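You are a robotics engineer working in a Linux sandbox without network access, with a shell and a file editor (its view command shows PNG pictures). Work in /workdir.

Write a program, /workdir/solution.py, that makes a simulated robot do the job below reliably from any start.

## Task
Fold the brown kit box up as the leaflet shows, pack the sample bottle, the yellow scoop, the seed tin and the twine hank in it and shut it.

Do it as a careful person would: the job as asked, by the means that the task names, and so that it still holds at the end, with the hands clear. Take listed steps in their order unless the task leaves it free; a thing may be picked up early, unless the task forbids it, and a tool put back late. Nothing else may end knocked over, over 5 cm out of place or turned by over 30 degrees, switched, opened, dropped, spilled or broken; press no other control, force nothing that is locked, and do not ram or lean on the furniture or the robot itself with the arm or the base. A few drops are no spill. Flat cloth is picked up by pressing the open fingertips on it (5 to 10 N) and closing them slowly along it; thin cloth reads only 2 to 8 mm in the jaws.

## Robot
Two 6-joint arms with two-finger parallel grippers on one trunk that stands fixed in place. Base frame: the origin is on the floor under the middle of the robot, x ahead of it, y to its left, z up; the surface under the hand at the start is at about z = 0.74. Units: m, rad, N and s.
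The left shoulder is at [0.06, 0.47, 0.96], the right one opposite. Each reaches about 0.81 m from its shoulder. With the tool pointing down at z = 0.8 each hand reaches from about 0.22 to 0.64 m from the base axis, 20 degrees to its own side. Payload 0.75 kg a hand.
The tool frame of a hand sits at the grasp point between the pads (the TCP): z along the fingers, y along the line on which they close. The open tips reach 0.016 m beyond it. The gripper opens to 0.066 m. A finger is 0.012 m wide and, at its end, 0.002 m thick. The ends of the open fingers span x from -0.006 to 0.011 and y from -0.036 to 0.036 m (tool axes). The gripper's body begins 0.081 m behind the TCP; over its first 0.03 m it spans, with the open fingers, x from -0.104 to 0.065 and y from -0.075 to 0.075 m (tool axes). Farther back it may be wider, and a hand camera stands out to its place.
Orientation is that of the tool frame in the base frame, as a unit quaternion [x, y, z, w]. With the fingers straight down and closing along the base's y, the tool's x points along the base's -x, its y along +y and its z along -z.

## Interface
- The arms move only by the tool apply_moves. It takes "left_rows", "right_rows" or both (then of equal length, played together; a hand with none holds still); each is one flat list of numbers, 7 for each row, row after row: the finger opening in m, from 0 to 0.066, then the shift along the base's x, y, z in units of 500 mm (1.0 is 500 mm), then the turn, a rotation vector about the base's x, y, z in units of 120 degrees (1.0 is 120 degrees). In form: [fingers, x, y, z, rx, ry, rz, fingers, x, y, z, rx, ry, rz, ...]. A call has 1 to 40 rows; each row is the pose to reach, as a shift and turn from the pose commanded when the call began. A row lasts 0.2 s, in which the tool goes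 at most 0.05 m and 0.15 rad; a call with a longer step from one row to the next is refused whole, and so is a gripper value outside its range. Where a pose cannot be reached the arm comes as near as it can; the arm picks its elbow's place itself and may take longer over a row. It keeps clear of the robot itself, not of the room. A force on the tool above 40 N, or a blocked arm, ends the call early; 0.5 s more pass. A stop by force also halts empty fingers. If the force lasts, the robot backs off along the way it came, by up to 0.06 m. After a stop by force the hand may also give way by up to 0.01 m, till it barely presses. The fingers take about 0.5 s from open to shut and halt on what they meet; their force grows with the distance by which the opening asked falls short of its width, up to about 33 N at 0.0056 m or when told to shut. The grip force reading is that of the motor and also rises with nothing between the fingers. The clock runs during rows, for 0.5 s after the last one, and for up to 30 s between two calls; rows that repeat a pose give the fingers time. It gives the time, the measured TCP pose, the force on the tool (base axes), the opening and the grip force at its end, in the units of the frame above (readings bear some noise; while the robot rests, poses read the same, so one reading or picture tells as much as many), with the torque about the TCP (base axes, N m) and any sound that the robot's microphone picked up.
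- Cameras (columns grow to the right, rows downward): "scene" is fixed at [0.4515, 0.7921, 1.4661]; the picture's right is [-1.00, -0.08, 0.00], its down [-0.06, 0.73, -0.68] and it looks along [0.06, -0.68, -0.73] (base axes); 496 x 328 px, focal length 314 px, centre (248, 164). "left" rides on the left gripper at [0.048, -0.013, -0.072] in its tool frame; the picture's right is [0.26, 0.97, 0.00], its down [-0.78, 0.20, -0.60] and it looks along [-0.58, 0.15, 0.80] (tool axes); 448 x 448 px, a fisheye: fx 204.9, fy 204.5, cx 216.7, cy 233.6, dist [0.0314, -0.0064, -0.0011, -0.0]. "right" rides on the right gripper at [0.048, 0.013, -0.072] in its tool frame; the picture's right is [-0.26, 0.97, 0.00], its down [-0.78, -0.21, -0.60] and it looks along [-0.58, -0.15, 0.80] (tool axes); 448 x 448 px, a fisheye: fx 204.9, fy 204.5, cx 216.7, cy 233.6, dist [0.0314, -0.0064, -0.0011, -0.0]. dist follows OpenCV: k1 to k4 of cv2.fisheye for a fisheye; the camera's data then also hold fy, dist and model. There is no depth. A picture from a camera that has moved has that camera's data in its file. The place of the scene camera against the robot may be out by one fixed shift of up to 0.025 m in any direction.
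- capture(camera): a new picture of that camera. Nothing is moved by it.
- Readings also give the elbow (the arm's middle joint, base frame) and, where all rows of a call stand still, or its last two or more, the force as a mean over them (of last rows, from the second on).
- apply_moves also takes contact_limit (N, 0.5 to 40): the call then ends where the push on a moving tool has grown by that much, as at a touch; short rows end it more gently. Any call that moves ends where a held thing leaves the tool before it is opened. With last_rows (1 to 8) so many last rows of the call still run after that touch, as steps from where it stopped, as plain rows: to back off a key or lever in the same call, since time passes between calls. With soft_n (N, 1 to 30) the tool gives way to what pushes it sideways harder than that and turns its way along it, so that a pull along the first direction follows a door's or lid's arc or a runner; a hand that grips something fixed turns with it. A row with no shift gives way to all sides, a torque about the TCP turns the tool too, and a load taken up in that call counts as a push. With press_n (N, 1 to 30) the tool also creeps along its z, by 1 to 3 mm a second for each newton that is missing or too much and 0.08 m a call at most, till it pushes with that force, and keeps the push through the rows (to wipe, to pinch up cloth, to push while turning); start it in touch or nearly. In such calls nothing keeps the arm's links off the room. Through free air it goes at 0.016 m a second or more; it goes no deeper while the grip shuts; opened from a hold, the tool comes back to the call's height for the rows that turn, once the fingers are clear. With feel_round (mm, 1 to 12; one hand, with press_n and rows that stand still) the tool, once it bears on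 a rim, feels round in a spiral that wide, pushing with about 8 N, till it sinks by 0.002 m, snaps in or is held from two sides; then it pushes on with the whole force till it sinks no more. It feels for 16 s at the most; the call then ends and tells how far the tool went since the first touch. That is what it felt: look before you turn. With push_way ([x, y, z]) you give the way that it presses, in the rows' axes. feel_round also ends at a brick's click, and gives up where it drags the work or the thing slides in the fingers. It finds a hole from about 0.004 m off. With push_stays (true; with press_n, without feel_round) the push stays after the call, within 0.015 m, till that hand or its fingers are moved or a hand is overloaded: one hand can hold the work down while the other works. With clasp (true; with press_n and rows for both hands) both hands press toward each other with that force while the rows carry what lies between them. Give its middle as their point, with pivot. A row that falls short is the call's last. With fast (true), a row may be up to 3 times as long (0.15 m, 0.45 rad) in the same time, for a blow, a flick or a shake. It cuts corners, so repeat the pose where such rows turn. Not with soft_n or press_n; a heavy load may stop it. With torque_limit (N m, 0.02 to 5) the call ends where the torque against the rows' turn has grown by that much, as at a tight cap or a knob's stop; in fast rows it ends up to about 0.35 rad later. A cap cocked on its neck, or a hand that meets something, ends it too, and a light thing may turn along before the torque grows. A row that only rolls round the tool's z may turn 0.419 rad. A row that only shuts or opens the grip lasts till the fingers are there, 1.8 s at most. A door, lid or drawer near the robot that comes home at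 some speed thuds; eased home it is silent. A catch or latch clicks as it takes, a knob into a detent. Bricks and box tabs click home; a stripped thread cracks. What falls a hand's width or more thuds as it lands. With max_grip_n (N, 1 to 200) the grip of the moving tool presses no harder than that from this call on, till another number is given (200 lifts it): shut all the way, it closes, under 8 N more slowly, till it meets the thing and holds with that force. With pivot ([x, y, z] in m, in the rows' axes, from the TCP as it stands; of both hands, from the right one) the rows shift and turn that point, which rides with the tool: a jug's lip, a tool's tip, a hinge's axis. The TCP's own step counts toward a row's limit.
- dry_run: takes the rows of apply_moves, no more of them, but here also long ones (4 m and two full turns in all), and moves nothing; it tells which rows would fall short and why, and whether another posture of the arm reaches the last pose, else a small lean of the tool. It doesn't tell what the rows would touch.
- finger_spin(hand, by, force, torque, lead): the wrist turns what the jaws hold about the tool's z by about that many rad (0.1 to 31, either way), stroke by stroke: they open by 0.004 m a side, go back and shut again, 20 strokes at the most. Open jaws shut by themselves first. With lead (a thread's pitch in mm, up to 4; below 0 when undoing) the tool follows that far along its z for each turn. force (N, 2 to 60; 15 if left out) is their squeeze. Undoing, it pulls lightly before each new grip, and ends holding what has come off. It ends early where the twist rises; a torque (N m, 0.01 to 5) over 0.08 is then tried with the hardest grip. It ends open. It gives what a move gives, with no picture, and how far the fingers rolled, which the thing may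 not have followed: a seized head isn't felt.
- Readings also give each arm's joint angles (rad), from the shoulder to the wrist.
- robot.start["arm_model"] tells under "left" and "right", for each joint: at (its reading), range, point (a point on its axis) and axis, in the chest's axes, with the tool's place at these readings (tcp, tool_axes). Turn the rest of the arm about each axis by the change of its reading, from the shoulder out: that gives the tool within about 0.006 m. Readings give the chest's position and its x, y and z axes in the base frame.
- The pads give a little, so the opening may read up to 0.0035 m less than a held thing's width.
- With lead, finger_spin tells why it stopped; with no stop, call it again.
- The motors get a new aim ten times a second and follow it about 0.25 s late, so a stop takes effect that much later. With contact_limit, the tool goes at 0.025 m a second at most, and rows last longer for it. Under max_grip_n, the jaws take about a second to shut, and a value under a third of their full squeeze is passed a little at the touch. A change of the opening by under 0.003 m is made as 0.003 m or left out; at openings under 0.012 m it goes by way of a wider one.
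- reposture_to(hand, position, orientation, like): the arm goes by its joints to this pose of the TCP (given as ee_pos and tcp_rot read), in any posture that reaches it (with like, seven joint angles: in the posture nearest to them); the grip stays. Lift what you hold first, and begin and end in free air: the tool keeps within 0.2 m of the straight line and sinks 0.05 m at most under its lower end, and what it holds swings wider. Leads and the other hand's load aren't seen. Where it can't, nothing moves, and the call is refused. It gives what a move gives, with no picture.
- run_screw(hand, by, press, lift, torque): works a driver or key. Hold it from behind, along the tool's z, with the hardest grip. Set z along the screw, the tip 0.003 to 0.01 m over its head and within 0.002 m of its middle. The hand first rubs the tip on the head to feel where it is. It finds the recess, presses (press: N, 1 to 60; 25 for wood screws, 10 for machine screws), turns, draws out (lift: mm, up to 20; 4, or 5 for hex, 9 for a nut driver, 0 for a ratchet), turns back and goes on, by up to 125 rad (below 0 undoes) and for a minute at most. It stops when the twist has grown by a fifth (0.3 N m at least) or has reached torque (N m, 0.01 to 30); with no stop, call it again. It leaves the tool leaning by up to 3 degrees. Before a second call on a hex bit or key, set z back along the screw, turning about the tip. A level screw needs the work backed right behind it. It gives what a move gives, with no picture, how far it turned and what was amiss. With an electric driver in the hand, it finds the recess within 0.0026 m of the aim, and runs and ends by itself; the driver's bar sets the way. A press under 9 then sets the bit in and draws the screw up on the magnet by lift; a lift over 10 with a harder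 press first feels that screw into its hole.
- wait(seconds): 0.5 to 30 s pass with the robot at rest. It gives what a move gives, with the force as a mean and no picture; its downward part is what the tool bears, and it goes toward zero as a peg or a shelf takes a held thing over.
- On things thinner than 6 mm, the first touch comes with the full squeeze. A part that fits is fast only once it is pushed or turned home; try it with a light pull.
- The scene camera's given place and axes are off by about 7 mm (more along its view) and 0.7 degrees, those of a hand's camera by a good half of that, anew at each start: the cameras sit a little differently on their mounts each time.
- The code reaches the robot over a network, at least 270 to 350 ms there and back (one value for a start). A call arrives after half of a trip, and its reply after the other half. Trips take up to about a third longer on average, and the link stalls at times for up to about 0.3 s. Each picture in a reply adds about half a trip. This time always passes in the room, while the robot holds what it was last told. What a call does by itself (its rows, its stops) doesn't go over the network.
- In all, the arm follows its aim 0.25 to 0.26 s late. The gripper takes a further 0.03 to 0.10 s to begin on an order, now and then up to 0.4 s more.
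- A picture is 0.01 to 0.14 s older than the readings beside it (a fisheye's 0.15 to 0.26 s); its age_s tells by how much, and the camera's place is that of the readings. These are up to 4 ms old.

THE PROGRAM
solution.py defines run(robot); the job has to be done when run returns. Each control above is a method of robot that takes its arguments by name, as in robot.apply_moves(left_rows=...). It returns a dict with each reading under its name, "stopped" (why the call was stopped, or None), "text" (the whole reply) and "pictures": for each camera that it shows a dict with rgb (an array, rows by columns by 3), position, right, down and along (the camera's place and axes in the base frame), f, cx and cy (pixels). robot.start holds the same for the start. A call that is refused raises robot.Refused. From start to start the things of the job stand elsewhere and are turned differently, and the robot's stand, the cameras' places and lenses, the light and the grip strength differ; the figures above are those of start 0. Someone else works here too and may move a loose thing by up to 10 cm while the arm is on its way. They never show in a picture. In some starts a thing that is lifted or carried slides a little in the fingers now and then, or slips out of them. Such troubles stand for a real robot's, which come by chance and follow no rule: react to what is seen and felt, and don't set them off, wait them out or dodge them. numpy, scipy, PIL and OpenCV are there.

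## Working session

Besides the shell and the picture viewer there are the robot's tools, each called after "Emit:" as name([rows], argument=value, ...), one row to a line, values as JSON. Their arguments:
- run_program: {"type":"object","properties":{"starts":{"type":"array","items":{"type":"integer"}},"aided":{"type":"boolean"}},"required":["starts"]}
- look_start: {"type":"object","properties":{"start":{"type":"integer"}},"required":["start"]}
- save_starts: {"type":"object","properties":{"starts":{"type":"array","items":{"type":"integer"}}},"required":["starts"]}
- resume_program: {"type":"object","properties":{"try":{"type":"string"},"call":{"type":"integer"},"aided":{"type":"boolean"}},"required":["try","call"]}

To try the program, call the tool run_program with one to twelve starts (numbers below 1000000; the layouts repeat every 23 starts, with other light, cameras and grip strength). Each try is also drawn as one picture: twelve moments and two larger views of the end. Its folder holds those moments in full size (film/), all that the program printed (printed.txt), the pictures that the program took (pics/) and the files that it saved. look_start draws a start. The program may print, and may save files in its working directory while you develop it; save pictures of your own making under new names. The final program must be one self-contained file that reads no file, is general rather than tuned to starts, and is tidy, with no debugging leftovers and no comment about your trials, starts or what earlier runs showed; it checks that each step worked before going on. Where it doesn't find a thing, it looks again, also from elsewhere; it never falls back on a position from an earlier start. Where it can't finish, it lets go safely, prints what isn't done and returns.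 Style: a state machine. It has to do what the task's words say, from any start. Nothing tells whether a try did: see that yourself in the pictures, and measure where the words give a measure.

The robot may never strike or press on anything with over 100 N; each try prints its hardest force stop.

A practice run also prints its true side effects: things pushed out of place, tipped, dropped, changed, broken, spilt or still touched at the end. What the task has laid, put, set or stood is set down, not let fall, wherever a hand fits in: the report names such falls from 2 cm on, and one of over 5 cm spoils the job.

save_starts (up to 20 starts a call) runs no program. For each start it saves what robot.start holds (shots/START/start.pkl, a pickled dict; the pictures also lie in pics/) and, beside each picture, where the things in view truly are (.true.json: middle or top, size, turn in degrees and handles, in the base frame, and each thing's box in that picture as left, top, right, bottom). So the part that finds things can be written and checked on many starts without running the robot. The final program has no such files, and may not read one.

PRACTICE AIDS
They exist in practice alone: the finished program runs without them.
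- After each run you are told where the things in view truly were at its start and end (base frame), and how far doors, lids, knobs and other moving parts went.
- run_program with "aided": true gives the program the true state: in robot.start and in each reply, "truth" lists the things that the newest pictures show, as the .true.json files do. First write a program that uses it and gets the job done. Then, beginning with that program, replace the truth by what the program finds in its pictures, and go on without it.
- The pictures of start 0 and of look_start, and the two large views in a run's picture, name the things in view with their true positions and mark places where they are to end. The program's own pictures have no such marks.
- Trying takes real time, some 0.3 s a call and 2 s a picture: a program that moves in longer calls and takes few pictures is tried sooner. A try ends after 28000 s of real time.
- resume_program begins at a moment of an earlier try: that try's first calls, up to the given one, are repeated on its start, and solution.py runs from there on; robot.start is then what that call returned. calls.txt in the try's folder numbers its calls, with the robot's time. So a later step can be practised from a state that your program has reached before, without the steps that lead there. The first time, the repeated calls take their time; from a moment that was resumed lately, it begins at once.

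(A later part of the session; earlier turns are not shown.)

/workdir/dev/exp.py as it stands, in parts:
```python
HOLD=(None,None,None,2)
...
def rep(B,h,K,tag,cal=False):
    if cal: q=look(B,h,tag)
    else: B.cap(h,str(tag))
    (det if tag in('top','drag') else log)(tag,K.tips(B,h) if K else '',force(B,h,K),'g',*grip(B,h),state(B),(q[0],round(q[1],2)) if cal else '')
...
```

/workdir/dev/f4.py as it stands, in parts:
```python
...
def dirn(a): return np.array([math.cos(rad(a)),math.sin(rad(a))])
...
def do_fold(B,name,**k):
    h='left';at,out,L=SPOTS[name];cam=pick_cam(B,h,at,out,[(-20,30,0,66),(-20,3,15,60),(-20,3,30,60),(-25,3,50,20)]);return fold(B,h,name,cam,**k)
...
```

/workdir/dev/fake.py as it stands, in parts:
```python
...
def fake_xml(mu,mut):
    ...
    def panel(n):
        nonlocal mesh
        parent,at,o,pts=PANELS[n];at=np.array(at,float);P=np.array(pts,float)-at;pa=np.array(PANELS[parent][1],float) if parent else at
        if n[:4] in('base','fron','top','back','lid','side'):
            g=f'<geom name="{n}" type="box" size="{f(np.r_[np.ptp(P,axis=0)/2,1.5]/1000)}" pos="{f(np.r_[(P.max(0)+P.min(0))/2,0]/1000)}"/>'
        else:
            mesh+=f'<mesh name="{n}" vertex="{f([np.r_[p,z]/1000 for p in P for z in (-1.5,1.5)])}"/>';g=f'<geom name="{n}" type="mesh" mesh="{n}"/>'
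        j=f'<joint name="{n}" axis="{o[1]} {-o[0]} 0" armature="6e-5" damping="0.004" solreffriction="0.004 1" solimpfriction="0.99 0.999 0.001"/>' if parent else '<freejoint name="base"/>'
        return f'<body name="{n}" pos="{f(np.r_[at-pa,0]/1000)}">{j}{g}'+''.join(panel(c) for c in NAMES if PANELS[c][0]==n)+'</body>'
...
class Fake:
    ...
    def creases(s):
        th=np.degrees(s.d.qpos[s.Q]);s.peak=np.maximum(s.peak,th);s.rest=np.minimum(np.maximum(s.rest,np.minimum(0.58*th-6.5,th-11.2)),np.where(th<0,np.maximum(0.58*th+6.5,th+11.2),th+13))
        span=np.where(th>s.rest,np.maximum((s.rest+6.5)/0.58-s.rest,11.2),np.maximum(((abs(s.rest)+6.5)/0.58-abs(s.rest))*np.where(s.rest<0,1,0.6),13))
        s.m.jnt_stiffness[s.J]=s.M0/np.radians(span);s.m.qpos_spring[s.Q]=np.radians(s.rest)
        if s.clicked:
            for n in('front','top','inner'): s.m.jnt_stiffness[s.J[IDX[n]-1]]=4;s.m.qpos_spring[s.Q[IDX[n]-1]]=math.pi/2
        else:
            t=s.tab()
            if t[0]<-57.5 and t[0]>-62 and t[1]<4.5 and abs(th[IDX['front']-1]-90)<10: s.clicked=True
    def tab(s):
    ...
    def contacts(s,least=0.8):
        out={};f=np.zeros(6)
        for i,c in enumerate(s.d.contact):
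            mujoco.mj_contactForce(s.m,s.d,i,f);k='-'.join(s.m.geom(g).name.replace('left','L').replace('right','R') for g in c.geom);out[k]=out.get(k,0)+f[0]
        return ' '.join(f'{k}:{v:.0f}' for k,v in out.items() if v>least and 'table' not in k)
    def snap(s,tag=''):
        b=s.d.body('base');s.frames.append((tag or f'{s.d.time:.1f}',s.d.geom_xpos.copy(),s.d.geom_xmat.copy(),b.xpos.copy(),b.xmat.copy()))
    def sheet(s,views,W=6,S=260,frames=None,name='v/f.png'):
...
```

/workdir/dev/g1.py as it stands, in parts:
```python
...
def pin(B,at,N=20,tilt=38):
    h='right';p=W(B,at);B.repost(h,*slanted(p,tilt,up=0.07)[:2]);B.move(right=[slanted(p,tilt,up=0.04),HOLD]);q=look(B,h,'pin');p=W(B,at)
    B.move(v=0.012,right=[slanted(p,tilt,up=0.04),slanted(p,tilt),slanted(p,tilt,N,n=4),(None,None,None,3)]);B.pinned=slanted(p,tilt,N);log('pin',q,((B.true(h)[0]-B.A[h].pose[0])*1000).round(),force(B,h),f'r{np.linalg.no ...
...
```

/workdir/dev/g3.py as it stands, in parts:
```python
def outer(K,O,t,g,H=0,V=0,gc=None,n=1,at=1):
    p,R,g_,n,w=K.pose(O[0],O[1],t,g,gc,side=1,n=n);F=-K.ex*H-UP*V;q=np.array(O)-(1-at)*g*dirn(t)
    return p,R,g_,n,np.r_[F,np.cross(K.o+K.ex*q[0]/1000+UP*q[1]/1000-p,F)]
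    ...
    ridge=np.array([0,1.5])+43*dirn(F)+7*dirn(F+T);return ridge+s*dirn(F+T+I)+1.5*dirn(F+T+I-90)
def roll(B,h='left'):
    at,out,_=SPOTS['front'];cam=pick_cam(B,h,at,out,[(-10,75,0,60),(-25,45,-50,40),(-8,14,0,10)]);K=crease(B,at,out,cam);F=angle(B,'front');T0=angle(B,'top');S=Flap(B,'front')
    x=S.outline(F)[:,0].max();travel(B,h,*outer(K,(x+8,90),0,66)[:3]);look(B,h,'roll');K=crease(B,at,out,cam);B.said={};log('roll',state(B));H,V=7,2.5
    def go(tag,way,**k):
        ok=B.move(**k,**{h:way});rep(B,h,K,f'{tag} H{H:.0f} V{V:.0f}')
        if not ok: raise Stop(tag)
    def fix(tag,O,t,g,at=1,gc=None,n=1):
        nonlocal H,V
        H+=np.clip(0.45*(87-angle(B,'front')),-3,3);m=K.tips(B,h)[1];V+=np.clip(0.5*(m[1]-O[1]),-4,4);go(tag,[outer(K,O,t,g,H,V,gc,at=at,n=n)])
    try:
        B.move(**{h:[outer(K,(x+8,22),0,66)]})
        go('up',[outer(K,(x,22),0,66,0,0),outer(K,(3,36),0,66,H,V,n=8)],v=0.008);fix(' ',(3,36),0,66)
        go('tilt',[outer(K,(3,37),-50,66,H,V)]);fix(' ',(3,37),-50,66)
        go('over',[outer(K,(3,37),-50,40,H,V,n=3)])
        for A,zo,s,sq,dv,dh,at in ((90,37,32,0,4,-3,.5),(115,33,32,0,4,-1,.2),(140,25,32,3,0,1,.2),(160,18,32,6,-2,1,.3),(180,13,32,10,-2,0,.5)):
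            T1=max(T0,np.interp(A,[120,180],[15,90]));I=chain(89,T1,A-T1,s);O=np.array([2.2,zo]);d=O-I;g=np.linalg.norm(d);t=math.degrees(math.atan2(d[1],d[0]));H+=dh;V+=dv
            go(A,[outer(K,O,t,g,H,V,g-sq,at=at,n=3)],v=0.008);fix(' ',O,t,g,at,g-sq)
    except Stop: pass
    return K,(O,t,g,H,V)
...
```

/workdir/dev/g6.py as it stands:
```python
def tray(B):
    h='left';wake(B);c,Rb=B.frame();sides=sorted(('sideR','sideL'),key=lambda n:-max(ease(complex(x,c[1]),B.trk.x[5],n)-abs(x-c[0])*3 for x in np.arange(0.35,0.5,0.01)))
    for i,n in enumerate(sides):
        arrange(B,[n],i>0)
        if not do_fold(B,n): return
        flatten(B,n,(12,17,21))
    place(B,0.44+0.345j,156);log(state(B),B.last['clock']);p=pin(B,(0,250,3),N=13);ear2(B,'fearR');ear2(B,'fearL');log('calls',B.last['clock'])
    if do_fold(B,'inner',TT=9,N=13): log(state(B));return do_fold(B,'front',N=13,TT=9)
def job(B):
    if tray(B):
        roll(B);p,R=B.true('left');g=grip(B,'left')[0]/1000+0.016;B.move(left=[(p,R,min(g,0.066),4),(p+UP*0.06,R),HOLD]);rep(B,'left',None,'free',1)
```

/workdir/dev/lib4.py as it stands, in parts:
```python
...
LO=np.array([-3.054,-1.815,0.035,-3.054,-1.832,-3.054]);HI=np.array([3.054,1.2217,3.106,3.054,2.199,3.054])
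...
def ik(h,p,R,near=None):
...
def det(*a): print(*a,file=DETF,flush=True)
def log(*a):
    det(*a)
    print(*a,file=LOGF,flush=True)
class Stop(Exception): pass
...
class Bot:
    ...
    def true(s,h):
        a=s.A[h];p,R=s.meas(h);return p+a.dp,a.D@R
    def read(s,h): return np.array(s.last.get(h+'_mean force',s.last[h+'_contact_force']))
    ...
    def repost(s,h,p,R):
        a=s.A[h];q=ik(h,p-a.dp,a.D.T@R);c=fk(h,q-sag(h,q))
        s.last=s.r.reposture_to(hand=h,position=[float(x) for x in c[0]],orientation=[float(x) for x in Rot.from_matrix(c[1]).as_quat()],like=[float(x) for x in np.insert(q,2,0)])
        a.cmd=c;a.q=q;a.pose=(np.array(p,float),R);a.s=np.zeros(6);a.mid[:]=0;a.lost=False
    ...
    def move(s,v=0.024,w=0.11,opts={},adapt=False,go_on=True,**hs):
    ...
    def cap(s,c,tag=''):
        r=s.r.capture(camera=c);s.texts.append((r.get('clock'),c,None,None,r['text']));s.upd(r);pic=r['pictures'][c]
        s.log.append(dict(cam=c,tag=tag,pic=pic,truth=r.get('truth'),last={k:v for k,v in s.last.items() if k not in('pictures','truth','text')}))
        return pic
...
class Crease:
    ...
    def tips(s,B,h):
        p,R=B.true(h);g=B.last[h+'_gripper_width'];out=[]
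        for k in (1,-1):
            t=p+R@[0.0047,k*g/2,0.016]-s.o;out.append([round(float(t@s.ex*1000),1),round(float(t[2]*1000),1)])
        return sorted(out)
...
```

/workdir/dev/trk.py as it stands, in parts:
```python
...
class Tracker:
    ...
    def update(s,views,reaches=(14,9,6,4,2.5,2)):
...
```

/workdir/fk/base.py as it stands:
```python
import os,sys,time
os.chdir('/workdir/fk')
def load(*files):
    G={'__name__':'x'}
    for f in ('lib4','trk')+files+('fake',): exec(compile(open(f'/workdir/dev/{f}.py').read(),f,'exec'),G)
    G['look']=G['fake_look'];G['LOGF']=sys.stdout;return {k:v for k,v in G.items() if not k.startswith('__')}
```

```bash
cd /workdir; for s in 0 3 9 12; do echo "== $s"; grep -v "^ 15[07] P\|^ d4" runs/049_start$s/out.txt | cut -c1-175 | sed 's/\], \[/|/; s/\[\[/[/; s/\]\]/]/; s/, /,/g; s/(left hand): the force on the tool passed its limit//'; done
```

```text
== 0
sideL psi158 r0.37 0 A>29 11 B>58 28 Z>142 = 75 in 48s
 168 P21 [-56.9,11.2|-29.8,14.3] 39:3,0,42 g 27.2 6.8 box 483,247,0 -10 t0 siL=153.5 feL=-42.6 beL=-43.1 
sideL a30 = box 485,247,1 -10 t0 siL=90.2 feL=-26.3 beL=-26.5 in 31s
sideR psi63 r0.48 0 A>9! 7 B>58 26 Z>145 = 77 in 46s
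  ! row 4  a 6
 168 P21 [-53.1,11.3|-24.7,18.0] 5:1,-3,4 g 29.2 1.4 box 468,300,0 54 t0 siR=144.9 feR=-25.6 beR=-25.9 
sideR a32 = box 469,299,1 54 t0 siR=86.7 feR=-12.4 beR=-12.7 in 24s
box 441,346,1 156 t0  199.6
pin (134,0.8535031847133758) [-0. -1. -0.] 18:-2,-5,20 r0.65
fearR -12>153/158 side 90 (2.2,16.7) 14:0,-0,1 = box 441,346,1 156 t0 siR=86.9 feR=83.5 in 19s
fearL -26>156/158 side 89 (2.2,14.1) 17:-1,-5,1 = box 446,344,1 155 t1 fro=1.2 siL=88.6 feL=81.2 in 23s
calls 249.0
  ! row 11   12
  ! row 13   13
inner psi68 r0.44 0 A>38 10 B>61 22 Z>61! 22 Z>87! 50 Z>156 = 79 in 82s
box 449,342,1 154 t0 top=31.4 inn=47.7 siR=86.7 feR=83.4 feL=83.1
front psi73 r0.42 0 A>40 12 Z>76 = 34 in 33s
roll box 446,343,1 155 t0 fro=34.0 top=32.1 inn=47.8 siR=84.9 feR=83.5 beR=-12.7 siL=86.6 feL=84.2 beL=-26.5
up H7 V2 [-65.2,36.4|0.8,36.1] 19:10,-0,2 g 66.0 0.2 box 446,343,3 155 t2 fro=90.7 top=32.0 bac=1.8 siR=84.0 feR=92.2 siL=85.7 feL=93.3 
  H5 V3 [-65.2,36.7|0.8,36.5] 14:6,2,4 g 66.0 0.6 box 446,343,3 155 t2  
tilt H5 V3 [-43.1,84.1|-0.8,33.5] 13:4,-0,1 g 66.0 0.6 box 447,342,8 154 t5 fro=90.6 lid=1.5 feR=92.1 feL=91.1 
  H4 V1 [-43.1,85.6|-1.2,34.5] 4:11,-10,-1 g 66.0 0.1 box 447,342,9 154 t6 fro=89.6 lid=1.8 feR=90.8 feL=89.9 
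over H4 V1 [-26.4,68.7|-1.1,37.9] 12:4,-1,2 g 39.8 1.1 box 447,341,13 154 t8 fro=86.0 top=31.9 inn=47.7 lid=3.6 siR=84.3 feR=88.9 feL=89.0 
90 H1 V5 [-33.5,48.9|3.1,33.3] 17:2,-0,1 g 39.8 1.3 box 447,342,2 154 t2 fro=90.0 top=38.6 inn=55.7 feR=91.7 feL=90.7 
  H-1 V3 [-32.5,49.5|4.1,34.4] 16:0,-0,1 g 39.6 0.9 box 447,342,2 154 t1 fro=88.2 feR=89.5 feL=89.3 
115 H-2 V7 [-29.7,34.3|5.4,28.3] 14:-1,0,4 g 35.6 0.5 box 447,342,0 154 t0 fro=86.8 top=50.4 inn=70.8 feR=89.1 feL=89.2 
  H-2 V5 [-29.7,34.1|5.4,28.2] 11:-1,4,2 g 35.6 0.4 box 447,342,0 154 t0 fro=86.7 feL=89.1 
140 H-1 V5 [-21.0,23.6|3.3,22.1] 9:3,4,9 g 24.4 4.4 box 447,342,0 154 t0 fro=88.5 top=59.0 inn=88.6 siR=86.5 feR=89.8 siL=86.5 feL=89.8 
  H-1 V3 [-21.1,23.7|3.2,22.2] 3:1,4,0 g 24.4 4.1 box 447,342,1 154 t0 top=58.9 feR=90.0 feL=89.9 
160 H-0 V1 [-14.3,18.5|0.9,18.4] 8:3,-4,7 g 15.2 3.4 box 447,340,1 154 t0 fro=89.1 top=59.1 inn=108.5 siR=87.8 feR=89.5 siL=87.9 feL=89.5 
  H-1 V1 [-14.6,18.5|0.6,18.4] 2:-1,-1,0 g 15.2 2.9 box 447,340,0 154 t0 top=59.0 
180 H-1 V-1 [-7.7,17.8|0.9,18.1] 10:-2,2,5 g 8.6 13.5 box 449,340,0 154 t0 fro=90.5 top=62.6 inn=117.0 feR=89.9 feL=89.9 
  H-3 V2 [-7.5,17.7|1.1,18.0] 16:-3,-3,10 g 8.6 13.6 box 449,340,1 154 t0 fro=90.4 top=62.7 
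free  8:-0,-0,1 g 23.6 1.4 box 453,344,27 155 t11 fro=77.5 top=40.4 inn=84.0 lid=3.2 fla=2.6 siR=87.7 feR=88.3 feL=88.4 (68,0.91)
== 3
  ! row 3  a 3
sideL psi118 r0.35 0 A>26 6 B>21! 21 Z>135 = 73 in 59s
 168 P21 [-55.2,9.2|-26.1,12.6] 38:11,10,39 g 29.3 6.4 box 437,230,0 -74 t0 siL=149.6 feL=-30.5 beL=-30.9 
sideL a30 = box 438,232,1 -74 t0 siL=87.8 feL=-14.3 beL=-14.6 in 31s
sideR psi60 r0.39 0 A>29 12 B>44! 18 B>55 19 Z>136 = 74 in 64s
 168 P21 [-62.5,4.3|-30.0,8.3] 26:5,0,28 g 32.7 4.6 box 391,372,0 -101 t0 siR=140.4 feR=-8.2 beR=-8.4 
sideR a34 = box 394,377,1 -102 t0 siR=80.7 in 28s
box 436,344,1 157 t0  222.0
pin (136,0.9006622516556292) [-1. -1. -2.] 21:5,13,17 r0.65
fearR -0>154/158 side 90 (2.3,13.4) 13:-2,-0,0 = box 436,344,1 157 t0 siR=80.9 feR=84.8 in 25s
fearL -14>157/158 side 90 (2.3,13.7) 17:-2,-5,1 = box 441,343,1 156 t1 fro=1.2 feL=80.4 beL=-14.5 in 23s
calls 278.5
inner psi69 r0.43 0 A>36 6 B>49 14 B>77 28 Z>153 = 81 in 66s
box 439,343,1 156 t0 top=6.0 inn=75.0 siR=80.8
front psi75 r0.41 0 A>40 12 B>59 23 Z>96 = 50 in 46s
roll box 437,343,1 157 t0 fro=49.7 top=6.3 inn=75.2 siR=78.6 feR=84.8 siL=75.8 feL=85.1 beL=-14.5
up H7 V2 [-67.1,34.3|-1.0,33.7] 17:9,1,2 g 66.1 2.8 box 437,343,2 157 t1 fro=93.2 top=6.0 inn=74.5 bac=1.5 siR=77.7 feR=104.9 siL=75.9 feL=102.7 
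  H4 V1 [-67.8,34.6|-1.7,34.2] 12:4,3,1 g 66.1 2.3 box 437,343,3 157 t2 fro=93.1 bac=1.8 feR=104.3 feL=102.2 
tilt H4 V1 [-44.4,86.1|-2.5,36.0] 14:3,0,1 g 65.4 1.1 box 437,343,9 157 t5 fro=84.5 lid=2.4 feR=88.1 siL=76.0 feL=87.9 
  H5 V1 [-43.7,86.6|-2.0,36.2] 14:4,1,1 g 65.4 0.8 box 437,343,9 157 t5  
over H5 V1 [-29.8,67.7|-4.5,36.9] 12:5,-1,2 g 39.9 0.8 box 437,343,12 157 t7 fro=86.9 top=5.9 lid=3.7 siR=77.6 siL=76.7 feL=88.7 
90 H2 V5 [-36.3,49.5|0.2,32.5] 11:-0,5,2 g 40.3 1.0 box 437,343,2 157 t1 fro=90.2 top=7.1 inn=84.6 feR=90.6 siL=77.0 feL=90.7 
  H1 V3 [-35.8,49.4|0.4,32.6] 11:-2,6,-0 g 39.9 1.1 box 437,343,2 157 t1 fro=89.9 inn=84.8 feR=90.2 feL=90.2 
115 H-0 V7 [-31.0,44.4|1.8,38.1] 11:-4,10,15 g 33.4 2.1 box 437,343,0 157 t0 fro=89.4 top=7.8 inn=95.5 siR=78.5 feR=89.4 siL=78.4 feL=89.4 
  H-1 V9 [-30.9,43.9|1.9,37.6] 8:-6,13,13 g 33.4 1.7 box 437,343,0 157 t0 inn=96.6 siR=78.8 siL=78.8 
140 H-0 V9 [-28.8,38.3|1.1,36.4] 25:-5,15,28 g 30.0 11.6 box 437,343,0 157 t0 fro=89.6 top=11.5 inn=107.3 siR=80.7 feR=89.5 siL=80.7 feL=89.5 
  H-1 V13 [-26.9,34.6|1.2,32.9] 21:-5,15,25 g 28.1 7.6 box 437,343,0 157 t0 fro=89.5 top=14.5 inn=112.2 siR=82.1 siL=82.1 
  ! row 3  a 3
160 H-0 V11 [-17.9,30.5|0.3,30.1] 4:1,4,2 g 18.2 13.3 box 437,343,1 157 t0 fro=90.5 top=23.5 inn=125.3 siR=85.7 siL=85.7 feL=89.9 
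free  8:0,0,0 g 34.2 0.1 box 437,343,1 157 t0 fro=51.7 top=9.6 inn=75.6 feR=84.8 siL=85.9 feL=85.2 (146,0.85)
== 9
sideR psi150 r0.36 0 A>29 8 B>60 22 Z>143 = 76 in 49s
 168 P21 [-57.4,8.5|-28.0,11.9] 32:12,6,34 g 29.6 4.9 box 505,312,0 -178 t0 siR=147.2 feR=-24.1 beR=-24.4 
sideR a31 = box 515,310,1 -179 t0 siR=85.8 feR=-9.5 beR=-9.6 in 26s
sideL psi64 r0.49 0 A>30 12 B>62 22 Z>142 = 76 in 50s
  ! row 6  a 6
 168 P21 [-52.5,12.4|-23.5,16.7] 7:3,-4,5 g 29.3 0.8 box 492,349,0 86 t0 siL=145.1 feL=-26.1 beL=-26.4 
sideL a32 = box 494,352,1 86 t0 siL=86.6 feL=-12.0 beL=-12.2 in 26s
box 445,345,1 156 t0  210.1
pin (127,0.9844961240310077) [-1. -0. -1.] 20:4,10,18 r0.65
fearR -10>156/158 side 90 (2.5,12.8) 11:-2,1,2 = box 445,345,1 156 t0 siR=86.2 feR=85.4 in 20s
fearL -12>158/158 side 91 (2.3,13.4) 18:-2,-2,3 = box 451,343,1 155 t1 fro=1.1 feR=85.3 siL=86.9 feL=85.2 in 22s
calls 261.0
inner psi68 r0.44 0 A>36 4 B>44 8 B>53! 16 B>66! 24 Z>137 = 74 in 80s
box 451,343,1 155 t0 top=72.8 inn=1.4 siR=86.1 feR=85.4 siL=86.8 feL=85.4
  ! row 2  a 20
front psi74 r0.42 0 A>41 14 Z>84 = 67 in 30s
roll box 451,343,1 155 t0 fro=40.5 top=73.4 siR=85.9 feR=85.3 beR=-9.6 siL=86.0 feL=85.4 beL=-12.2
up H7 V2 [-74.8,37.2|-8.9,36.5] 10:2,4,5 g 65.9 0.1 box 451,343,0 155 t0 fro=50.7 top=127.4 inn=4.3 siR=75.5 feR=146.3 siL=75.9 feL=146.6 
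  H10 V3 [-82.4,37.6|-16.5,36.4] 6:0,7,5 g 65.9 0.1 box 451,343,0 155 t0 fro=51.8 top=126.7 inn=4.6 siR=75.0 feR=146.5 siL=75.4 feL=146.9 
tilt H10 V3 [-59.2,86.7|-18.3,35.3] 13:1,-2,3 g 65.7 0.1 box 451,343,0 155 t0 fro=46.6 top=128.8 inn=5.3 siR=71.8 feR=139.0 siL=72.2 feL=139.4 
  H13 V2 [-60.9,88.7|-20.6,36.8] 9:7,-5,1 g 65.7 0.1 box 451,343,0 155 t0 fro=46.4 top=126.8 inn=5.1 feR=137.7 siL=72.1 feL=138.0 
over H13 V2 [-49.4,68.7|-25.6,37.5] 16:1,-0,3 g 39.3 0.1 box 451,343,0 155 t0 fro=35.7 top=126.9 siR=71.6 feR=122.1 siL=71.9 feL=122.4 
90 H10 V6 [-60.7,37.8|-22.1,27.5] 15:-1,0,-1 g 39.9 0.1 box 451,343,1 155 t0 fro=31.9 top=73.7 inn=1.3 feR=85.4 feL=85.5 
  H13 V2 [-66.2,40.5|-27.6,30.4] 9:-4,10,-3 g 39.9 0.0 box 451,343,1 155 t0 top=73.6 feL=85.4 
115 H12 V6 [-63.9,22.9|-24.0,22.0] 14:-1,1,1 g 39.9 0.0 box 451,343,0 155 t0  
  H15 V2 [-69.2,27.7|-29.3,26.9] 12:-0,3,-0 g 39.9 0.0 box 451,343,0 155 t0  
140 H16 V2 [-61.8,15.8|-33.8,18.4] 6:0,1,0 g 28.1 0.1 box 451,343,1 155 t0  
  H19 V-1 [-66.7,15.5|-38.7,18.1] 4:-1,7,-3 g 28.1 0.1 box 451,343,1 155 t0  
160 H20 V-3 [-57.2,16.3|-41.7,18.0] 6:-1,0,-1 g 15.6 0.0 box 451,343,1 155 t0  
  H23 V-3 [-61.2,15.6|-45.7,17.3] 5:1,-1,-0 g 15.6 0.2 box 451,343,1 155 t0  
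180 H23 V-5 [-50.7,15.9|-50.7,15.9] 11:0,-1,-0 g 0.0 22.5 box 451,343,1 155 t0  
  H26 V-4 [-54.0,13.1|-54.0,13.1] 9:2,-4,1 g 0.0 22.7 box 451,343,1 155 t0  
free  8:0,-1,1 g 16.1 0.0 box 451,343,0 155 t0  (54,0.96)
== 12
fts,ripe,end,need,far=RECIPE[name[:3]
                                       ~~~~~~^^^^^^^^^^^^^^
  File "solution.py",line 364,in crease
    return Crease(*B.frame(),at,out,cam)
  File "solution.py",line 194,in __init__
    s.o=c+Rb@np.array([at[0],at[1],0])/1000;s.ex=Rb@np.array([out[0],out[1],0.]);s.xt=Rb@np.array([cam[0],cam[1],0.])
                                                                                                   ~~~^^^
TypeError: 'NoneType' object is not subscriptable
```

```bash
cd /workdir
python - <<'E'
import pickle
for s in (0,3,9):
    L=pickle.load(open(f'runs/049_start{s}/log.pkl','rb'))
    print(s,[(e['tag'],e['last']['clock']) for e in L if e['tag'] in('roll','pin','free')][-6:])
E
for s in 0 3 9; do echo $s; awk '{print $1,$2,$3,$4,$5}' runs/049_start$s/calls.txt | tail -46 | head -9; done
```

```text
0 [('free', 299.1), ('free', 318.9), ('free', 334.4), ('free', 375.9), ('roll', 378.3), ('free', 414.9)]
3 [('free', 255.3), ('free', 278.5), ('free', 347.4), ('free', 399.6), ('roll', 402.3), ('free', 437.2)]
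9 [('free', 238.6), ('free', 261.0), ('free', 344.4), ('free', 381.5), ('roll', 388.0), ('free', 424.0)]
0
172 359.5 s apply_moves 
173 359.8 s capture 
174 362.5 s apply_moves 
175 362.8 s capture 
176 367.8 s apply_moves 
177 370.4 s apply_moves 
178 370.7 s capture 
179 375.9 s apply_moves 
180 376.2 s capture 
3
171 368.8 s apply_moves 
172 369.2 s capture 
173 372.0 s apply_moves 
174 372.5 s capture 
175 377.6 s apply_moves 
176 377.9 s capture 
177 382.2 s apply_moves 
178 382.6 s capture 
179 385.5 s apply_moves 
9
171 367.6 s capture 
172 370.4 s apply_moves 
173 370.8 s capture 
174 375.6 s apply_moves 
175 377.9 s apply_moves 
176 378.3 s capture 
177 379.6 s apply_moves 
178 381.5 s apply_moves 
179 381.9 s capture 
```

```bash
cd /workdir; cat > dev/g7.py <<'E'
def job(B):
    h='left';B.cap('scene');p,R=B.true(h);B.repost(h,np.array([0.45,0.36,0.92]),R);rep(B,h,None,'top',1)
    pin(B,(0,250,3),N=13);K,(O,t,g,H,V)=roll(B)
    for V,z in ((4,17),(9,16),(14,15),(19,13),(24,11)):
        ok=B.move(left=[outer(K,(1.5,z),0,8,0,V,0,at=0.5,n=4),HOLD]);rep(B,h,K,f'seat {V}')
        if not ok: break
    z=K.tips(B,h)[1][1];B.move(left=[outer(K,(1.5,z),0,8,0,2,0,at=0.5,n=3),outer(K,(3,z),0,20,0,0,n=4),HOLD]);rep(B,h,K,'open')
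E
bash mk.sh dev/lib4.py dev/trk.py dev/exp.py dev/f4.py dev/g1.py dev/g3.py dev/g4.py dev/g5.py dev/g6.py dev/g7.py
cat > o.sh <<'E'
for d in $(ls -dt /workdir/runs/*/ | head -${2:-1} | tac); do echo "== $d"; tail -${1:-40} $d/out.txt | cut -c1-175 | sed 's/\], \[/|/; s/\[\[/[/; s/\]\]/]/; s/, /,/g; s/(left hand): the force on the tool passed its limit//'; done; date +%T
E
```

```text
(no output)
```

Emit:
resume_program(try="049_start0", call=180, aided=true)

```text
start 0: the program ran to its end; ended at 437 s after 54 calls; force stops 4, the hardest at 44 N; side effects: kit front is still touched; kit inner is still touched; kit flap is still touched; picture: runs/050_start0/film.png
truly, at the start (base frame, m): brown kit box middle [0.47, 0.252, 0.741], turned -11.0 degrees; sample bottle middle [0.573, -0.021, 0.759], turned -90.0 degrees; brown kit box inside top [0.47, 0.254, 0.743], turned -11.0 degrees; yellow scoop middle [0.574, -0.127, 0.759], turned -90.0 degrees; seed tin middle [0.488, -0.013, 0.759], turned -90.0 degrees; twine hank middle [0.489, -0.123, 0.759], turned -90.0 degrees; brown kit box left front ear middle [0.332, 0.187, 0.741], turned to -0.0 degrees (shut 90.0, open 0.0); brown kit box left side middle [0.349, 0.276, 0.741], turned to 0.0 degrees (shut 90.0, open 0.0); brown kit box wall top middle [0.448, 0.141, 0.741], turned to -0.0 degrees (shut 90.0, open 0.0); brown kit box inner wall middle [0.444, 0.117, 0.741], turned to -0.0 degrees (shut 90.0, open 0.0); brown kit box front wall middle [0.453, 0.166, 0.741], turned to -0.0 degrees (shut 90.0, open 0.0); goods board middle [0.528, -0.068, 0.748], turned -90.0 degrees; brown kit box left back ear middle [0.366, 0.362, 0.741], turned to 0.0 degrees (shut 90.0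, open 0.0); brown kit box back wall middle [0.487, 0.339, 0.741], turned to -0.0 degrees (shut 90.0, open 0.0); brown kit box right front ear middle [0.574, 0.14, 0.741], turned to -0.0 degrees (shut 90.0, open 0.0); brown kit box right side middle [0.591, 0.229, 0.741], turned to 0.0 degrees (shut 90.0, open 0.0)
truly, at the end (base frame, m): brown kit box middle [0.449, 0.34, 0.744], turned 154.0 degrees; sample bottle middle [0.573, -0.021, 0.759], turned -90.0 degrees; brown kit box inside top [0.448, 0.339, 0.746], turned 154.0 degrees; yellow scoop middle [0.574, -0.127, 0.759], turned -90.0 degrees; seed tin middle [0.488, -0.013, 0.759], turned -90.0 degrees; twine hank middle [0.489, -0.123, 0.759], turned -90.0 degrees; brown kit box inner wall middle [0.472, 0.389, 0.772], turned to 104.5 degrees (shut 90.0, open 0.0); brown kit box front wall middle [0.478, 0.4, 0.768], turned to 88.6 degrees (shut 90.0, open 0.0); brown kit box wall top middle [0.476, 0.397, 0.791], turned to 58.6 degrees (shut 90.0, open 0.0); brown kit box lid flap middle [0.339, 0.116, 0.741], turned to -0.0 degrees (shut 90.0, open 0.0); brown kit box lid middle [0.373, 0.186, 0.742], turned to 0.8 degrees (shut 90.0, open 0.0); brown kit box left side middle [0.54, 0.295, 0.766], turned to 88.0 degrees (shut 90.0, open 0.0); brown kit box right side middle [0.356, 0.384, 0.766], turned to 88.0 degrees (shut 90.0, open 0.0); brown kit box right lid wing middle [0.271, 0.233, 0.742], turned to 0.1 degrees (shut 90.0, open 0.0); brown kit box left lid wing middle [0.474, 0.134, 0.742], turned to 0.3 degrees (shut 90.0, open 0.0); brown kit box back wall middle [0.41, 0.261, 0.742], turned to 0.8 degrees (shut 90.0, open 0.0)
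truly, parts that move: brown kit box left front ear turns from 90 (shut) to 0 (open) degrees: -0 at the start, -42.6 to 156.3 on the way, 89.5 at the end; brown kit box left side turns from 90 (shut) to 0 (open) degrees: 0 at the start, 0 to 153.5 on the way, 88 at the end; brown kit box wall top turns from 90 (shut) to 0 (open) degrees: -0 at the start, -0 to 68.1 on the way, 58.6 at the end; brown kit box inner wall turns from 90 (shut) to 0 (open) degrees: -0 at the start, -0.1 to 113.9 on the way, 104.5 at the end; brown kit box front wall turns from 90 (shut) to 0 (open) degrees: -0 at the start, -1 to 90.6 on the way, 88.6 at the end; brown kit box left back ear turns from 90 (shut) to 0 (open) degrees: 0 at the start, -43.1 to 0 on the way, -26.5 at the end; brown kit box back wall turns from 90 (shut) to 0 (open) degrees: -0 at the start, -0.5 to 1.4 on the way, 0.8 at the end; brown kit box right front ear turns from 90 (shut) to 0 (open) degrees: -0 at the start, -28.3 to 153.3 on the way, 89.4 at the end
```

```bash
cd /workdir; bash o.sh 14
```

```text
== /workdir/runs/050_start0/
  H-0 V4 [-31.1,33.6|3.0,27.9] 13:-1,4,-1 g 34.6 2.6 box 445,339,1 154 t0 siR=84.2 
140 H1 V4 [-22.9,24.0|1.3,22.5] 11:5,-6,9 g 24.2 2.8 box 445,339,0 154 t0 fro=87.8 top=59.5 inn=89.8 siR=86.3 feR=89.3 siL=86.3 feL=89.3 
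  H0 V3 [-22.9,24.1|1.2,22.6] 7:-1,6,-2 g 24.2 2.6 box 445,339,1 154 t0 fro=87.7 inn=89.6 
160 H1 V1 [-15.5,22.0|0.1,21.8] 8:1,0,3 g 15.6 4.1 box 447,338,0 154 t0 fro=89.1 top=63.2 inn=103.1 siR=87.4 feR=89.7 siL=87.4 feL=89.7 
  H0 V2 [-15.3,21.1|-0.1,21.0] 9:0,-0,4 g 15.2 3.8 box 447,338,0 154 t0 fro=89.0 top=63.3 inn=103.7 feR=89.5 feL=89.5 
180 H0 V0 [-9.5,19.8|-0.7,20.1] 15:-2,1,10 g 8.8 13.5 box 448,337,1 154 t0 fro=90.2 top=68.1 inn=111.9 siR=88.1 feR=89.7 siL=88.1 feL=89.7 
  H-1 V4 [-9.5,19.3|-0.7,19.6] 18:-3,-1,13 g 8.8 13.8 box 448,337,1 154 t0  
seat 4 [-6.0,20.2|2.4,20.2] 3:-1,2,5 g 8.4 12.6 box 448,341,1 154 t0 top=66.1 inn=113.7 
seat 9 [-6.3,18.1|2.3,18.2] 13:-2,7,10 g 8.6 12.5 box 448,341,0 154 t0 inn=113.8 
seat 14 [-5.8,15.9|2.2,16.0] 19:1,1,19 g 8.0 32.4 box 448,341,1 154 t0 fro=90.4 top=66.0 inn=113.9 siR=88.0 feR=89.8 feL=89.8 
seat 19 [-5.8,15.7|2.2,15.8] 32:1,-1,31 g 8.0 32.3 box 448,341,1 154 t0 top=66.3 inn=113.6 
  ! row 4  a 6
seat 24 [-5.7,15.2|2.3,15.2] 1:-1,2,3 g 8.0 31.8 box 448,341,1 154 t0 fro=90.2 top=66.7 inn=113.2 feR=89.7 feL=89.7 
open [-16.4,20.4|2.4,20.5] 14:0,1,0 g 18.8 1.9 box 449,340,3 154 t2 fro=88.6 top=58.6 inn=104.5 feR=89.4 siL=88.0 feL=89.5 
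09:50:24
```

```bash
cd /workdir
python - <<'E'
s=open('dev/g3.py').read()
s=s.replace("def roll(B,h='left'):","STEPS=((90,37,32,0,4,-3,.5),(115,33,32,0,4,-1,.2),(140,25,32,3,0,1,.2),(160,18,32,6,-2,1,.3),(180,13,32,10,-2,0,.5))\ndef roll(B,h='left',STEPS=STEPS):")
s=s.replace("in ((90,37,32,0,4,-3,.5),(115,33,32,0,4,-1,.2),(140,25,32,3,0,1,.2),(160,18,32,6,-2,1,.3),(180,13,32,10,-2,0,.5)):","in STEPS:")
s=s.replace("T1=max(T0,np.interp(A,[120,180],[15,90]))","T1=max(T0,np.interp(A,[90,120,180],[15,45,68]))")
open('dev/g3.py','w').write(s)
E
cat > dev/g7.py <<'E'
def job(B):
    h='left';B.cap('scene');p,R=B.true(h);B.repost(h,np.array([0.45,0.36,0.92]),R);rep(B,h,None,'top',1)
    pin(B,(0,250,3),N=13);K,(O,t,g,H,V)=roll(B,STEPS=((90,38,24,0,4,-3,.5),(115,38,19,0,3,-1,.2),(140,37,15,4,-1,1,.2),(160,36,13,7,-2,1,.3),(180,35,13,10,-2,0,.5)))
    for V,z,P in ((10,33,24),(18,31,22),(24,27,18),(24,22,14),(24,16,12)):
        ok=B.move(opts=dict(max_grip_n=P),left=[outer(K,(1.5,z),0,9,0,V,0,at=0.5,n=4),HOLD]);rep(B,h,K,f'seat {V}')
        if not ok: break
    z=K.tips(B,h)[1][1];B.move(left=[outer(K,(1.5,z),0,8,0,2,0,at=0.5,n=3),outer(K,(3,z),0,20,0,0,n=4),HOLD]);rep(B,h,K,'open')
E
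bash mk.sh dev/lib4.py dev/trk.py dev/exp.py dev/f4.py dev/g1.py dev/g3.py dev/g4.py dev/g5.py dev/g6.py dev/g7.py
```

```text
(no output)
```

Emit:
resume_program(try="049_start0", call=180, aided=true)

```text
start 0: the program ran to its end; ended at 435 s after 53 calls; force stops 0; side effects: kit is still touched; kit front is still touched; kit inner is still touched; kit flap is still touched; picture: runs/051_start0/film.png
truly, at the start (base frame, m): brown kit box middle [0.47, 0.252, 0.741], turned -11.0 degrees; sample bottle middle [0.573, -0.021, 0.759], turned -90.0 degrees; brown kit box inside top [0.47, 0.254, 0.743], turned -11.0 degrees; yellow scoop middle [0.574, -0.127, 0.759], turned -90.0 degrees; seed tin middle [0.488, -0.013, 0.759], turned -90.0 degrees; twine hank middle [0.489, -0.123, 0.759], turned -90.0 degrees; brown kit box left front ear middle [0.332, 0.187, 0.741], turned to -0.0 degrees (shut 90.0, open 0.0); brown kit box left side middle [0.349, 0.276, 0.741], turned to 0.0 degrees (shut 90.0, open 0.0); brown kit box wall top middle [0.448, 0.141, 0.741], turned to -0.0 degrees (shut 90.0, open 0.0); brown kit box inner wall middle [0.444, 0.117, 0.741], turned to -0.0 degrees (shut 90.0, open 0.0); brown kit box front wall middle [0.453, 0.166, 0.741], turned to -0.0 degrees (shut 90.0, open 0.0); goods board middle [0.528, -0.068, 0.748], turned -90.0 degrees; brown kit box left back ear middle [0.366, 0.362, 0.741], turned to 0.0 degrees (shut 90.0, open 0.0); brown kit box back wall middle [0.487, 0.339, 0.741], turned to -0.0 degrees (shut 90.0, open 0.0); brown kit box right front ear middle [0.574, 0.14, 0.741], turned to -0.0 degrees (shut 90.0, open 0.0); brown kit box right side middle [0.591, 0.229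, 0.741], turned to 0.0 degrees (shut 90.0, open 0.0)
truly, at the end (base frame, m): brown kit box middle [0.45, 0.338, 0.741], turned 154.0 degrees; sample bottle middle [0.573, -0.021, 0.759], turned -90.0 degrees; brown kit box inside top [0.45, 0.337, 0.743], turned 154.0 degrees; yellow scoop middle [0.574, -0.127, 0.759], turned -90.0 degrees; seed tin middle [0.488, -0.013, 0.759], turned -90.0 degrees; twine hank middle [0.489, -0.123, 0.759], turned -90.0 degrees; brown kit box inner wall middle [0.475, 0.388, 0.768], turned to 109.1 degrees (shut 90.0, open 0.0); brown kit box front wall middle [0.48, 0.399, 0.763], turned to 88.9 degrees (shut 90.0, open 0.0); brown kit box lid flap middle [0.342, 0.113, 0.741], turned to -0.0 degrees (shut 90.0, open 0.0); brown kit box wall top middle [0.478, 0.396, 0.787], turned to 54.1 degrees (shut 90.0, open 0.0); brown kit box lid middle [0.376, 0.184, 0.742], turned to -0.0 degrees (shut 90.0, open 0.0); brown kit box right side middle [0.358, 0.383, 0.763], turned to 87.7 degrees (shut 90.0, open 0.0); brown kit box left side middle [0.543, 0.294, 0.763], turned to 87.7 degrees (shut 90.0, open 0.0); brown kit box right lid wing middle [0.273, 0.23, 0.742], turned to 0.1 degrees (shut 90.0, open 0.0); brown kit box left lid wing middle [0.477, 0.132, 0.742], turned to 0.3 degrees (shut 90.0, open 0.0); brown kit box back wall middle [0.412, 0.259, 0.742], turned to 0.0 degrees (shut 90.0, open 0.0)
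truly, parts that move: brown kit box left front ear turns from 90 (shut) to 0 (open) degrees: -0 at the start, -0 to 91.2 on the way, 89.5 at the end; brown kit box left side turns from 90 (shut) to 0 (open) degrees: 0 at the start, 0 to 87.8 on the way, 87.7 at the end; brown kit box wall top turns from 90 (shut) to 0 (open) degrees: -0 at the start, -0 to 60.9 on the way, 54.1 at the end; brown kit box inner wall turns from 90 (shut) to 0 (open) degrees: -0 at the start, -0 to 119.8 on the way, 109.1 at the end; brown kit box front wall turns from 90 (shut) to 0 (open) degrees: -0 at the start, -0 to 90.6 on the way, 88.9 at the end; brown kit box left back ear turns from 90 (shut) to 0 (open) degrees: 0 at the start, 0 to 0 on the way, 0 at the end; brown kit box back wall turns from 90 (shut) to 0 (open) degrees: -0 at the start, -0 to 1.4 on the way, 0 at the end; brown kit box right front ear turns from 90 (shut) to 0 (open) degrees: -0 at the start, -0 to 92.1 on the way, 89.5 at the end
```

```bash
cd /workdir; bash o.sh 17
```

```text
== /workdir/runs/051_start0/
over H4 V0 [-27.7,68.7|-2.4,38.0] 14:2,-0,1 g 39.8 0.8 box 446,338,11 154 t7 fro=83.5 lid=2.5 feR=88.5 feL=88.7 
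90 H1 V4 [-26.7,49.5|1.6,35.4] 16:1,-0,2 g 31.6 0.4 box 446,339,1 154 t0 fro=88.6 top=37.9 inn=54.4 feR=90.0 feL=89.4 
  H0 V3 [-26.4,49.7|1.9,35.7] 10:-4,6,0 g 31.6 0.3 box 446,339,1 154 t0 fro=88.0 feR=89.3 feL=89.3 
115 H-1 V6 [-19.2,41.5|3.1,36.4] 16:0,-1,5 g 22.8 5.7 box 446,339,1 154 t0 fro=86.0 top=50.7 inn=73.7 feR=88.9 feL=89.0 
  H-1 V5 [-20.6,40.9|3.2,35.5] 12:-1,3,3 g 24.4 5.0 box 446,339,1 154 t0 fro=85.8 top=50.3 inn=73.9 siR=84.1 
140 H0 V4 [-13.6,37.9|1.8,36.6] 15:7,-12,-1 g 15.4 8.1 box 446,339,0 154 t0 fro=87.6 top=52.6 inn=97.0 siR=86.9 feR=89.3 siL=86.9 feL=89.3 
  H0 V4 [-13.5,37.7|1.6,36.6] 8:4,-5,4 g 15.2 7.8 box 446,339,0 154 t0 fro=87.8 inn=97.5 siR=86.8 
160 H1 V2 [-11.3,37.5|0.3,37.1] 13:2,2,3 g 11.6 9.6 box 446,339,0 154 t0 fro=90.5 top=56.9 inn=119.8 siR=87.6 feR=89.9 siL=87.6 feL=89.9 
  H-0 V2 [-8.8,37.3|-0.4,37.1] 14:1,1,2 g 8.4 17.7 box 446,339,1 154 t0 top=57.1 
180 H-0 V0 [-9.3,37.5|-0.9,38.1] 13:-1,1,4 g 8.4 25.0 box 446,339,1 154 t0 fro=90.6 top=59.8 inn=119.6 siR=87.7 feR=90.0 siL=87.7 feL=90.0 
  H-2 V2 [-9.1,37.2|-0.7,37.9] 13:-4,1,4 g 8.4 24.8 box 446,339,0 154 t0 top=60.0 inn=119.4 
seat 10 [-8.4,35.3|-0.4,35.3] 18:0,0,19 g 8.0 19.1 box 446,339,1 154 t0 top=60.4 inn=119.0 
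seat 18 [-8.6,28.4|-0.4,28.4] 22:-1,5,21 g 8.2 19.2 box 446,339,0 154 t0 top=60.5 inn=118.9 
seat 24 [-9.7,11.7|-1.3,11.6] 22:5,-15,17 g 8.4 15.7 box 444,339,1 154 t0 fro=90.5 top=60.9 inn=118.6 siR=87.8 siL=87.8 
seat 24 [-10.4,5.0|-1.6,4.9] 19:2,-3,19 g 8.8 13.2 box 442,339,0 154 t0 fro=90.6 inn=118.5 
seat 24 [-10.3,4.7|-1.5,4.6] 32:2,-1,32 g 8.8 12.8 box 442,339,0 154 t0 inn=118.6 
open [-18.8,5.4|1.2,5.5] 3:-1,7,1 g 20.0 1.1 box 450,338,0 154 t0 fro=88.9 top=54.2 inn=109.1 siR=87.7 feR=89.5 siL=87.7 feL=89.5 
10:00:50
```

```bash
cd /workdir
python - <<'E'
s=open('dev/fake.py').read()
s=s.replace("""        j=f'<joint name""","""        if n=='base': g+='<geom name="strip" type="box" size=".1 .0285 .0015" pos="0 -.0285 0" contype="0" conaffinity="4" mass="0"/>'
        if n=='inner': g+=''.join(f'<geom name="tab{k}" type="box" size=".017 .003 .0015" pos="{k*.056} -.041 0" contype="4" conaffinity="0" mass="0"/>' for k in (1,-1))
        j=f'<joint name""")
s=s.replace("if t[0]<-57.5 and t[0]>-62 and t[1]<4.5 and abs(th[IDX['front']-1]-90)<10: s.clicked=True","if max(abs(th[IDX[n]-1]-90) for n in('front','top','inner'))<6: s.clicked=True")
open('dev/fake.py','w').write(s)
E
cat > dev/g7.py <<'E'
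def seat(B,K,h='left'):
    u,z=K.tips(B,h)[0];z=15;Xs=np.sign(B.A[h].pose[1][:,0]@K.xt)
    def pose(sx,psi,phi,lam,g,H=0,V=0,dz=0,du=0,n=1,Hh=0):
        w=sx*K.xt;c,s=dirn(psi);jh=c*K.ex+s*w;nn=s*K.ex-c*w;c,s=dirn(phi);j=c*jh+s*UP;Z0=s*jh-c*UP;c,s=dirn(lam);Z=c*Z0+s*nn;Xn=c*nn-s*Z0
        X=-sx*Xs*Xn;R=np.array([X,np.cross(Z,X),Z]).T;low=K.o+((u+du)*K.ex+(z+dz)*UP-5.1*w)/1000;high=low+(g*j-5.1*Xn)/1000
        p=high-j*g/2000-R@[0.0047,0,0.016];F1=(H+Hh)*K.ex;F2=-V*UP-Hh*K.ex
        return p,R,g/1000,n,np.r_[F1+F2,np.cross(low-p,F1)+np.cross(high-p,F2)]
    swing=[(0,0,0),(0,20,0),(10,38,2),(30,41,7),(50,41,12),(70,41,17),(84,41,19)];best=None
    for sx in (1,-1):
        q=B.A[h].q;qs=[]
        for a in swing+[(84,30,19)]:
            q=ik(h,*pose(sx,*a,66)[:2],q)
            if q is None: break
            qs.append(q)
        else:
            qs=np.array(qs);m=min((HI-qs).min(),(qs-LO).min(),qs[:,4].min()-0.2);det('seat',sx,m,qs[-1])
            if best is None or m>best[0]: best=(m,sx)
    sx=best[1];H=7
    def go(tag,way,**k):
        ok=B.move(**k,**{h:way});rep(B,h,K,tag)
        if not ok: raise Stop(tag)
    try:
        go('open',[pose(sx,0,0,0,9,H/2,n=2),pose(sx,0,0,0,66,H,n=8),HOLD],opts=dict(max_grip_n=200))
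        go('tilt',[pose(sx,*a,66,H) for a in swing[1:3]]+[HOLD])
        go('yaw',[pose(sx,*a,66,H) for a in swing[3:]]+[HOLD])
        for V in (6,13,20,26): go(f'V{V}',[pose(sx,84,32,19,66,H,V,dz=-V/10,n=4,Hh=V/6),HOLD])
    except Stop: pass
    go('off',[pose(sx,84,34,19,66,2,0,n=4),pose(sx,84,41,19,66,0,0,du=-25,n=3),HOLD]);go('up',[pose(sx,84,20,0,66,du=-25,dz=60),HOLD])
ST=((90,37,32,0,4,-3,.5),(115,33,32,0,4,-1,.2),(140,25,32,3,0,1,.2),(160,18,32,6,-2,1,.3),(180,15,32,5,-2,0,.5))
def job(B):
    h='left';B.cap('scene');p,R=B.true(h);B.repost(h,np.array([0.45,0.36,0.92]),R);rep(B,h,None,'top',1)
    pin(B,(0,250,3),N=13);K,_=roll(B,STEPS=ST);seat(B,K)
E
cd fk; cat > t8.py <<'E'
from base import *
globals().update(load('exp','f4','g1','g3','g4','g5','g6','g7'));G=do_fold.__globals__;G['DETF']=open('det.txt','w')
k=float(sys.argv[1]);R=Fake(c=(0.446,0.343),yaw=155,sets={'side':83,'side+':3,'fear':85,'bear':-20,'front':36,'top':32,'inner':48},k=dict(inner=k,top=k));B=Bot(R);B.said={}
r0=G['rep']
def rep2(B,h,K,tag,*a): r0(B,h,K,tag,*a);tag in('open','tilt','yaw','V6','V13','V20','V26') and (print('      ',R.contacts()),R.snap(tag))
G['rep']=rep2;job(B);print(R.clicked,R.d.time)
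R.sheet([((0,-60,30),0,0,130),((0,-60,30),60,35,260)],W=6,S=250,frames=R.frames[-6:])
E
python t8.py 0.6 | cut -c1-170 | tail -21; grep seat det.txt
```

```text
160 H8 V6 [[-16.7, 23.7], [0.5, 23.0]] 22:7,5,11 g 17.2 9.4 box 445,342,0 155 t0 fro=88.2 top=60.0 inn=102.0 siR=87.3 feR=89.6 siL=87.3 feL=89.6 
  H8 V8 [[-16.2, 22.7], [0.4, 22.1]] 21:7,3,12 g 16.6 7.5 box 445,341,0 155 t0 top=63.0 inn=100.9 siR=87.7 siL=87.7 
180 H8 V6 [[-9.3, 19.9], [-0.2, 19.7]] 20:6,2,11 g 9.1 13.6 box 445,341,0 155 t0 fro=89.6 top=66.8 inn=113.5 siR=88.7 feR=89.9 siL=88.7 feL=89.9 
  H6 V8 [[-9.3, 19.4], [-0.2, 19.2]] 21:5,2,13 g 9.1 13.6 box 445,341,0 155 t0 fro=89.5 top=67.1 inn=113.3 siR=88.8 feR=89.8 siL=88.8 feL=89.8 
open [[-8.8, 16.1], [57.2, 16.2]] 8:-7,-1,0 g 66.0 0.0 box 445,342,1 155 t1 fro=89.4 top=67.9 inn=112.6 bac=-1.0 feR=89.7 feL=89.7 
       inner-fearR:5 inner-fearL:5 inner-Lf-1:7 flap-Rf1:6 flap-Rf-1:6
tilt [[-9.0, 15.8], [42.1, 56.5]] 7:-6,0,0 g 66.0 0.0 box 445,342,1 155 t1 top=68.6 inn=111.9 
       inner-fearR:4 inner-fearL:4 inner-Lf-1:6 flap-Rf1:6 flap-Rf-1:6
yaw [[-12.4, 14.5], [-7.4, 57.7]] 8:-6,1,0 g 66.0 0.0 box 445,343,1 155 t1  
       inner-fearR:4 inner-fearL:4 inner-Lf-1:6 flap-Rf1:6 flap-Rf-1:6
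V6 [[-12.3, 13.0], [-7.7, 47.5]] 10:-6,-2,5 g 66.0 0.0 box 445,343,1 155 t1 fro=89.2 top=71.6 inn=109.0 siR=88.9 siL=88.9 
       top-Lf1:3 inner-fearR:4 inner-fearL:4 inner-Lf-1:5 flap-Rf1:6 flap-Rf-1:6
V13 [[-12.1, 12.7], [-8.1, 46.9]] 13:-6,-1,12 g 66.0 0.0 box 445,343,1 155 t1 fro=89.0 top=75.3 inn=105.6 siR=89.0 siL=89.0 
       top-fearR:1 top-fearL:1 top-Lf1:9 inner-fearR:4 inner-fearL:4 inner-Lf-1:4 flap-Rf1:6 flap-Rf-1:6
V20 [[-12.0, 11.8], [-9.0, 45.6]] 19:-7,1,19 g 66.0 0.0 box 445,343,0 155 t0 fro=88.8 top=83.9 inn=97.2 siR=89.4 siL=89.4 
       top-fearR:2 top-fearL:2 top-Lf1:14 inner-fearR:4 inner-fearL:4 inner-Lf-1:3 flap-Rf1:6 flap-Rf-1:6
V26 [[-11.8, 10.6], [-9.6, 44.3]] 24:-7,0,25 g 66.0 0.1 box 445,344,1 155 t1 fro=89.0 top=91.5 inn=89.7 bac=-1.3 siR=90.0 siL=90.0 
       top-fearR:1 top-fearL:1 top-Lf1:22 inner-fearR:1 inner-fearL:1 inner-Lf-1:3 flap-Rf1:6 flap-Rf-1:6
off [[-39.7, 13.7], [-34.5, 57.1]] 16:-0,-0,-0 g 66.0 0.0 box 445,344,0 155 t0 fro=89.5 top=90.0 inn=90.0 siR=89.9 feR=89.9 siL=89.9 feL=89.9 
up [[-39.2, 75.7], [-32.8, 98.2]] 16:0,0,0 g 66.0 0.0 box 445,344,0 155 t0 fro=89.7 siR=90.0 feR=90.0 siL=90.0 feL=90.0 
True 54.10000000002015
seat 1 0.35054058019679135 [ 0.378   0.7382  1.5348 -0.4196  1.356   1.5117]
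seat -1 0.15594284940443498 [ 0.3797  0.4501  2.1613 -1.513   0.3559 -0.0173]
```

```bash
cd /workdir; bash mk.sh dev/lib4.py dev/trk.py dev/exp.py dev/f4.py dev/g1.py dev/g3.py dev/g4.py dev/g5.py dev/g6.py dev/g7.py
```

```text
(no output)
```

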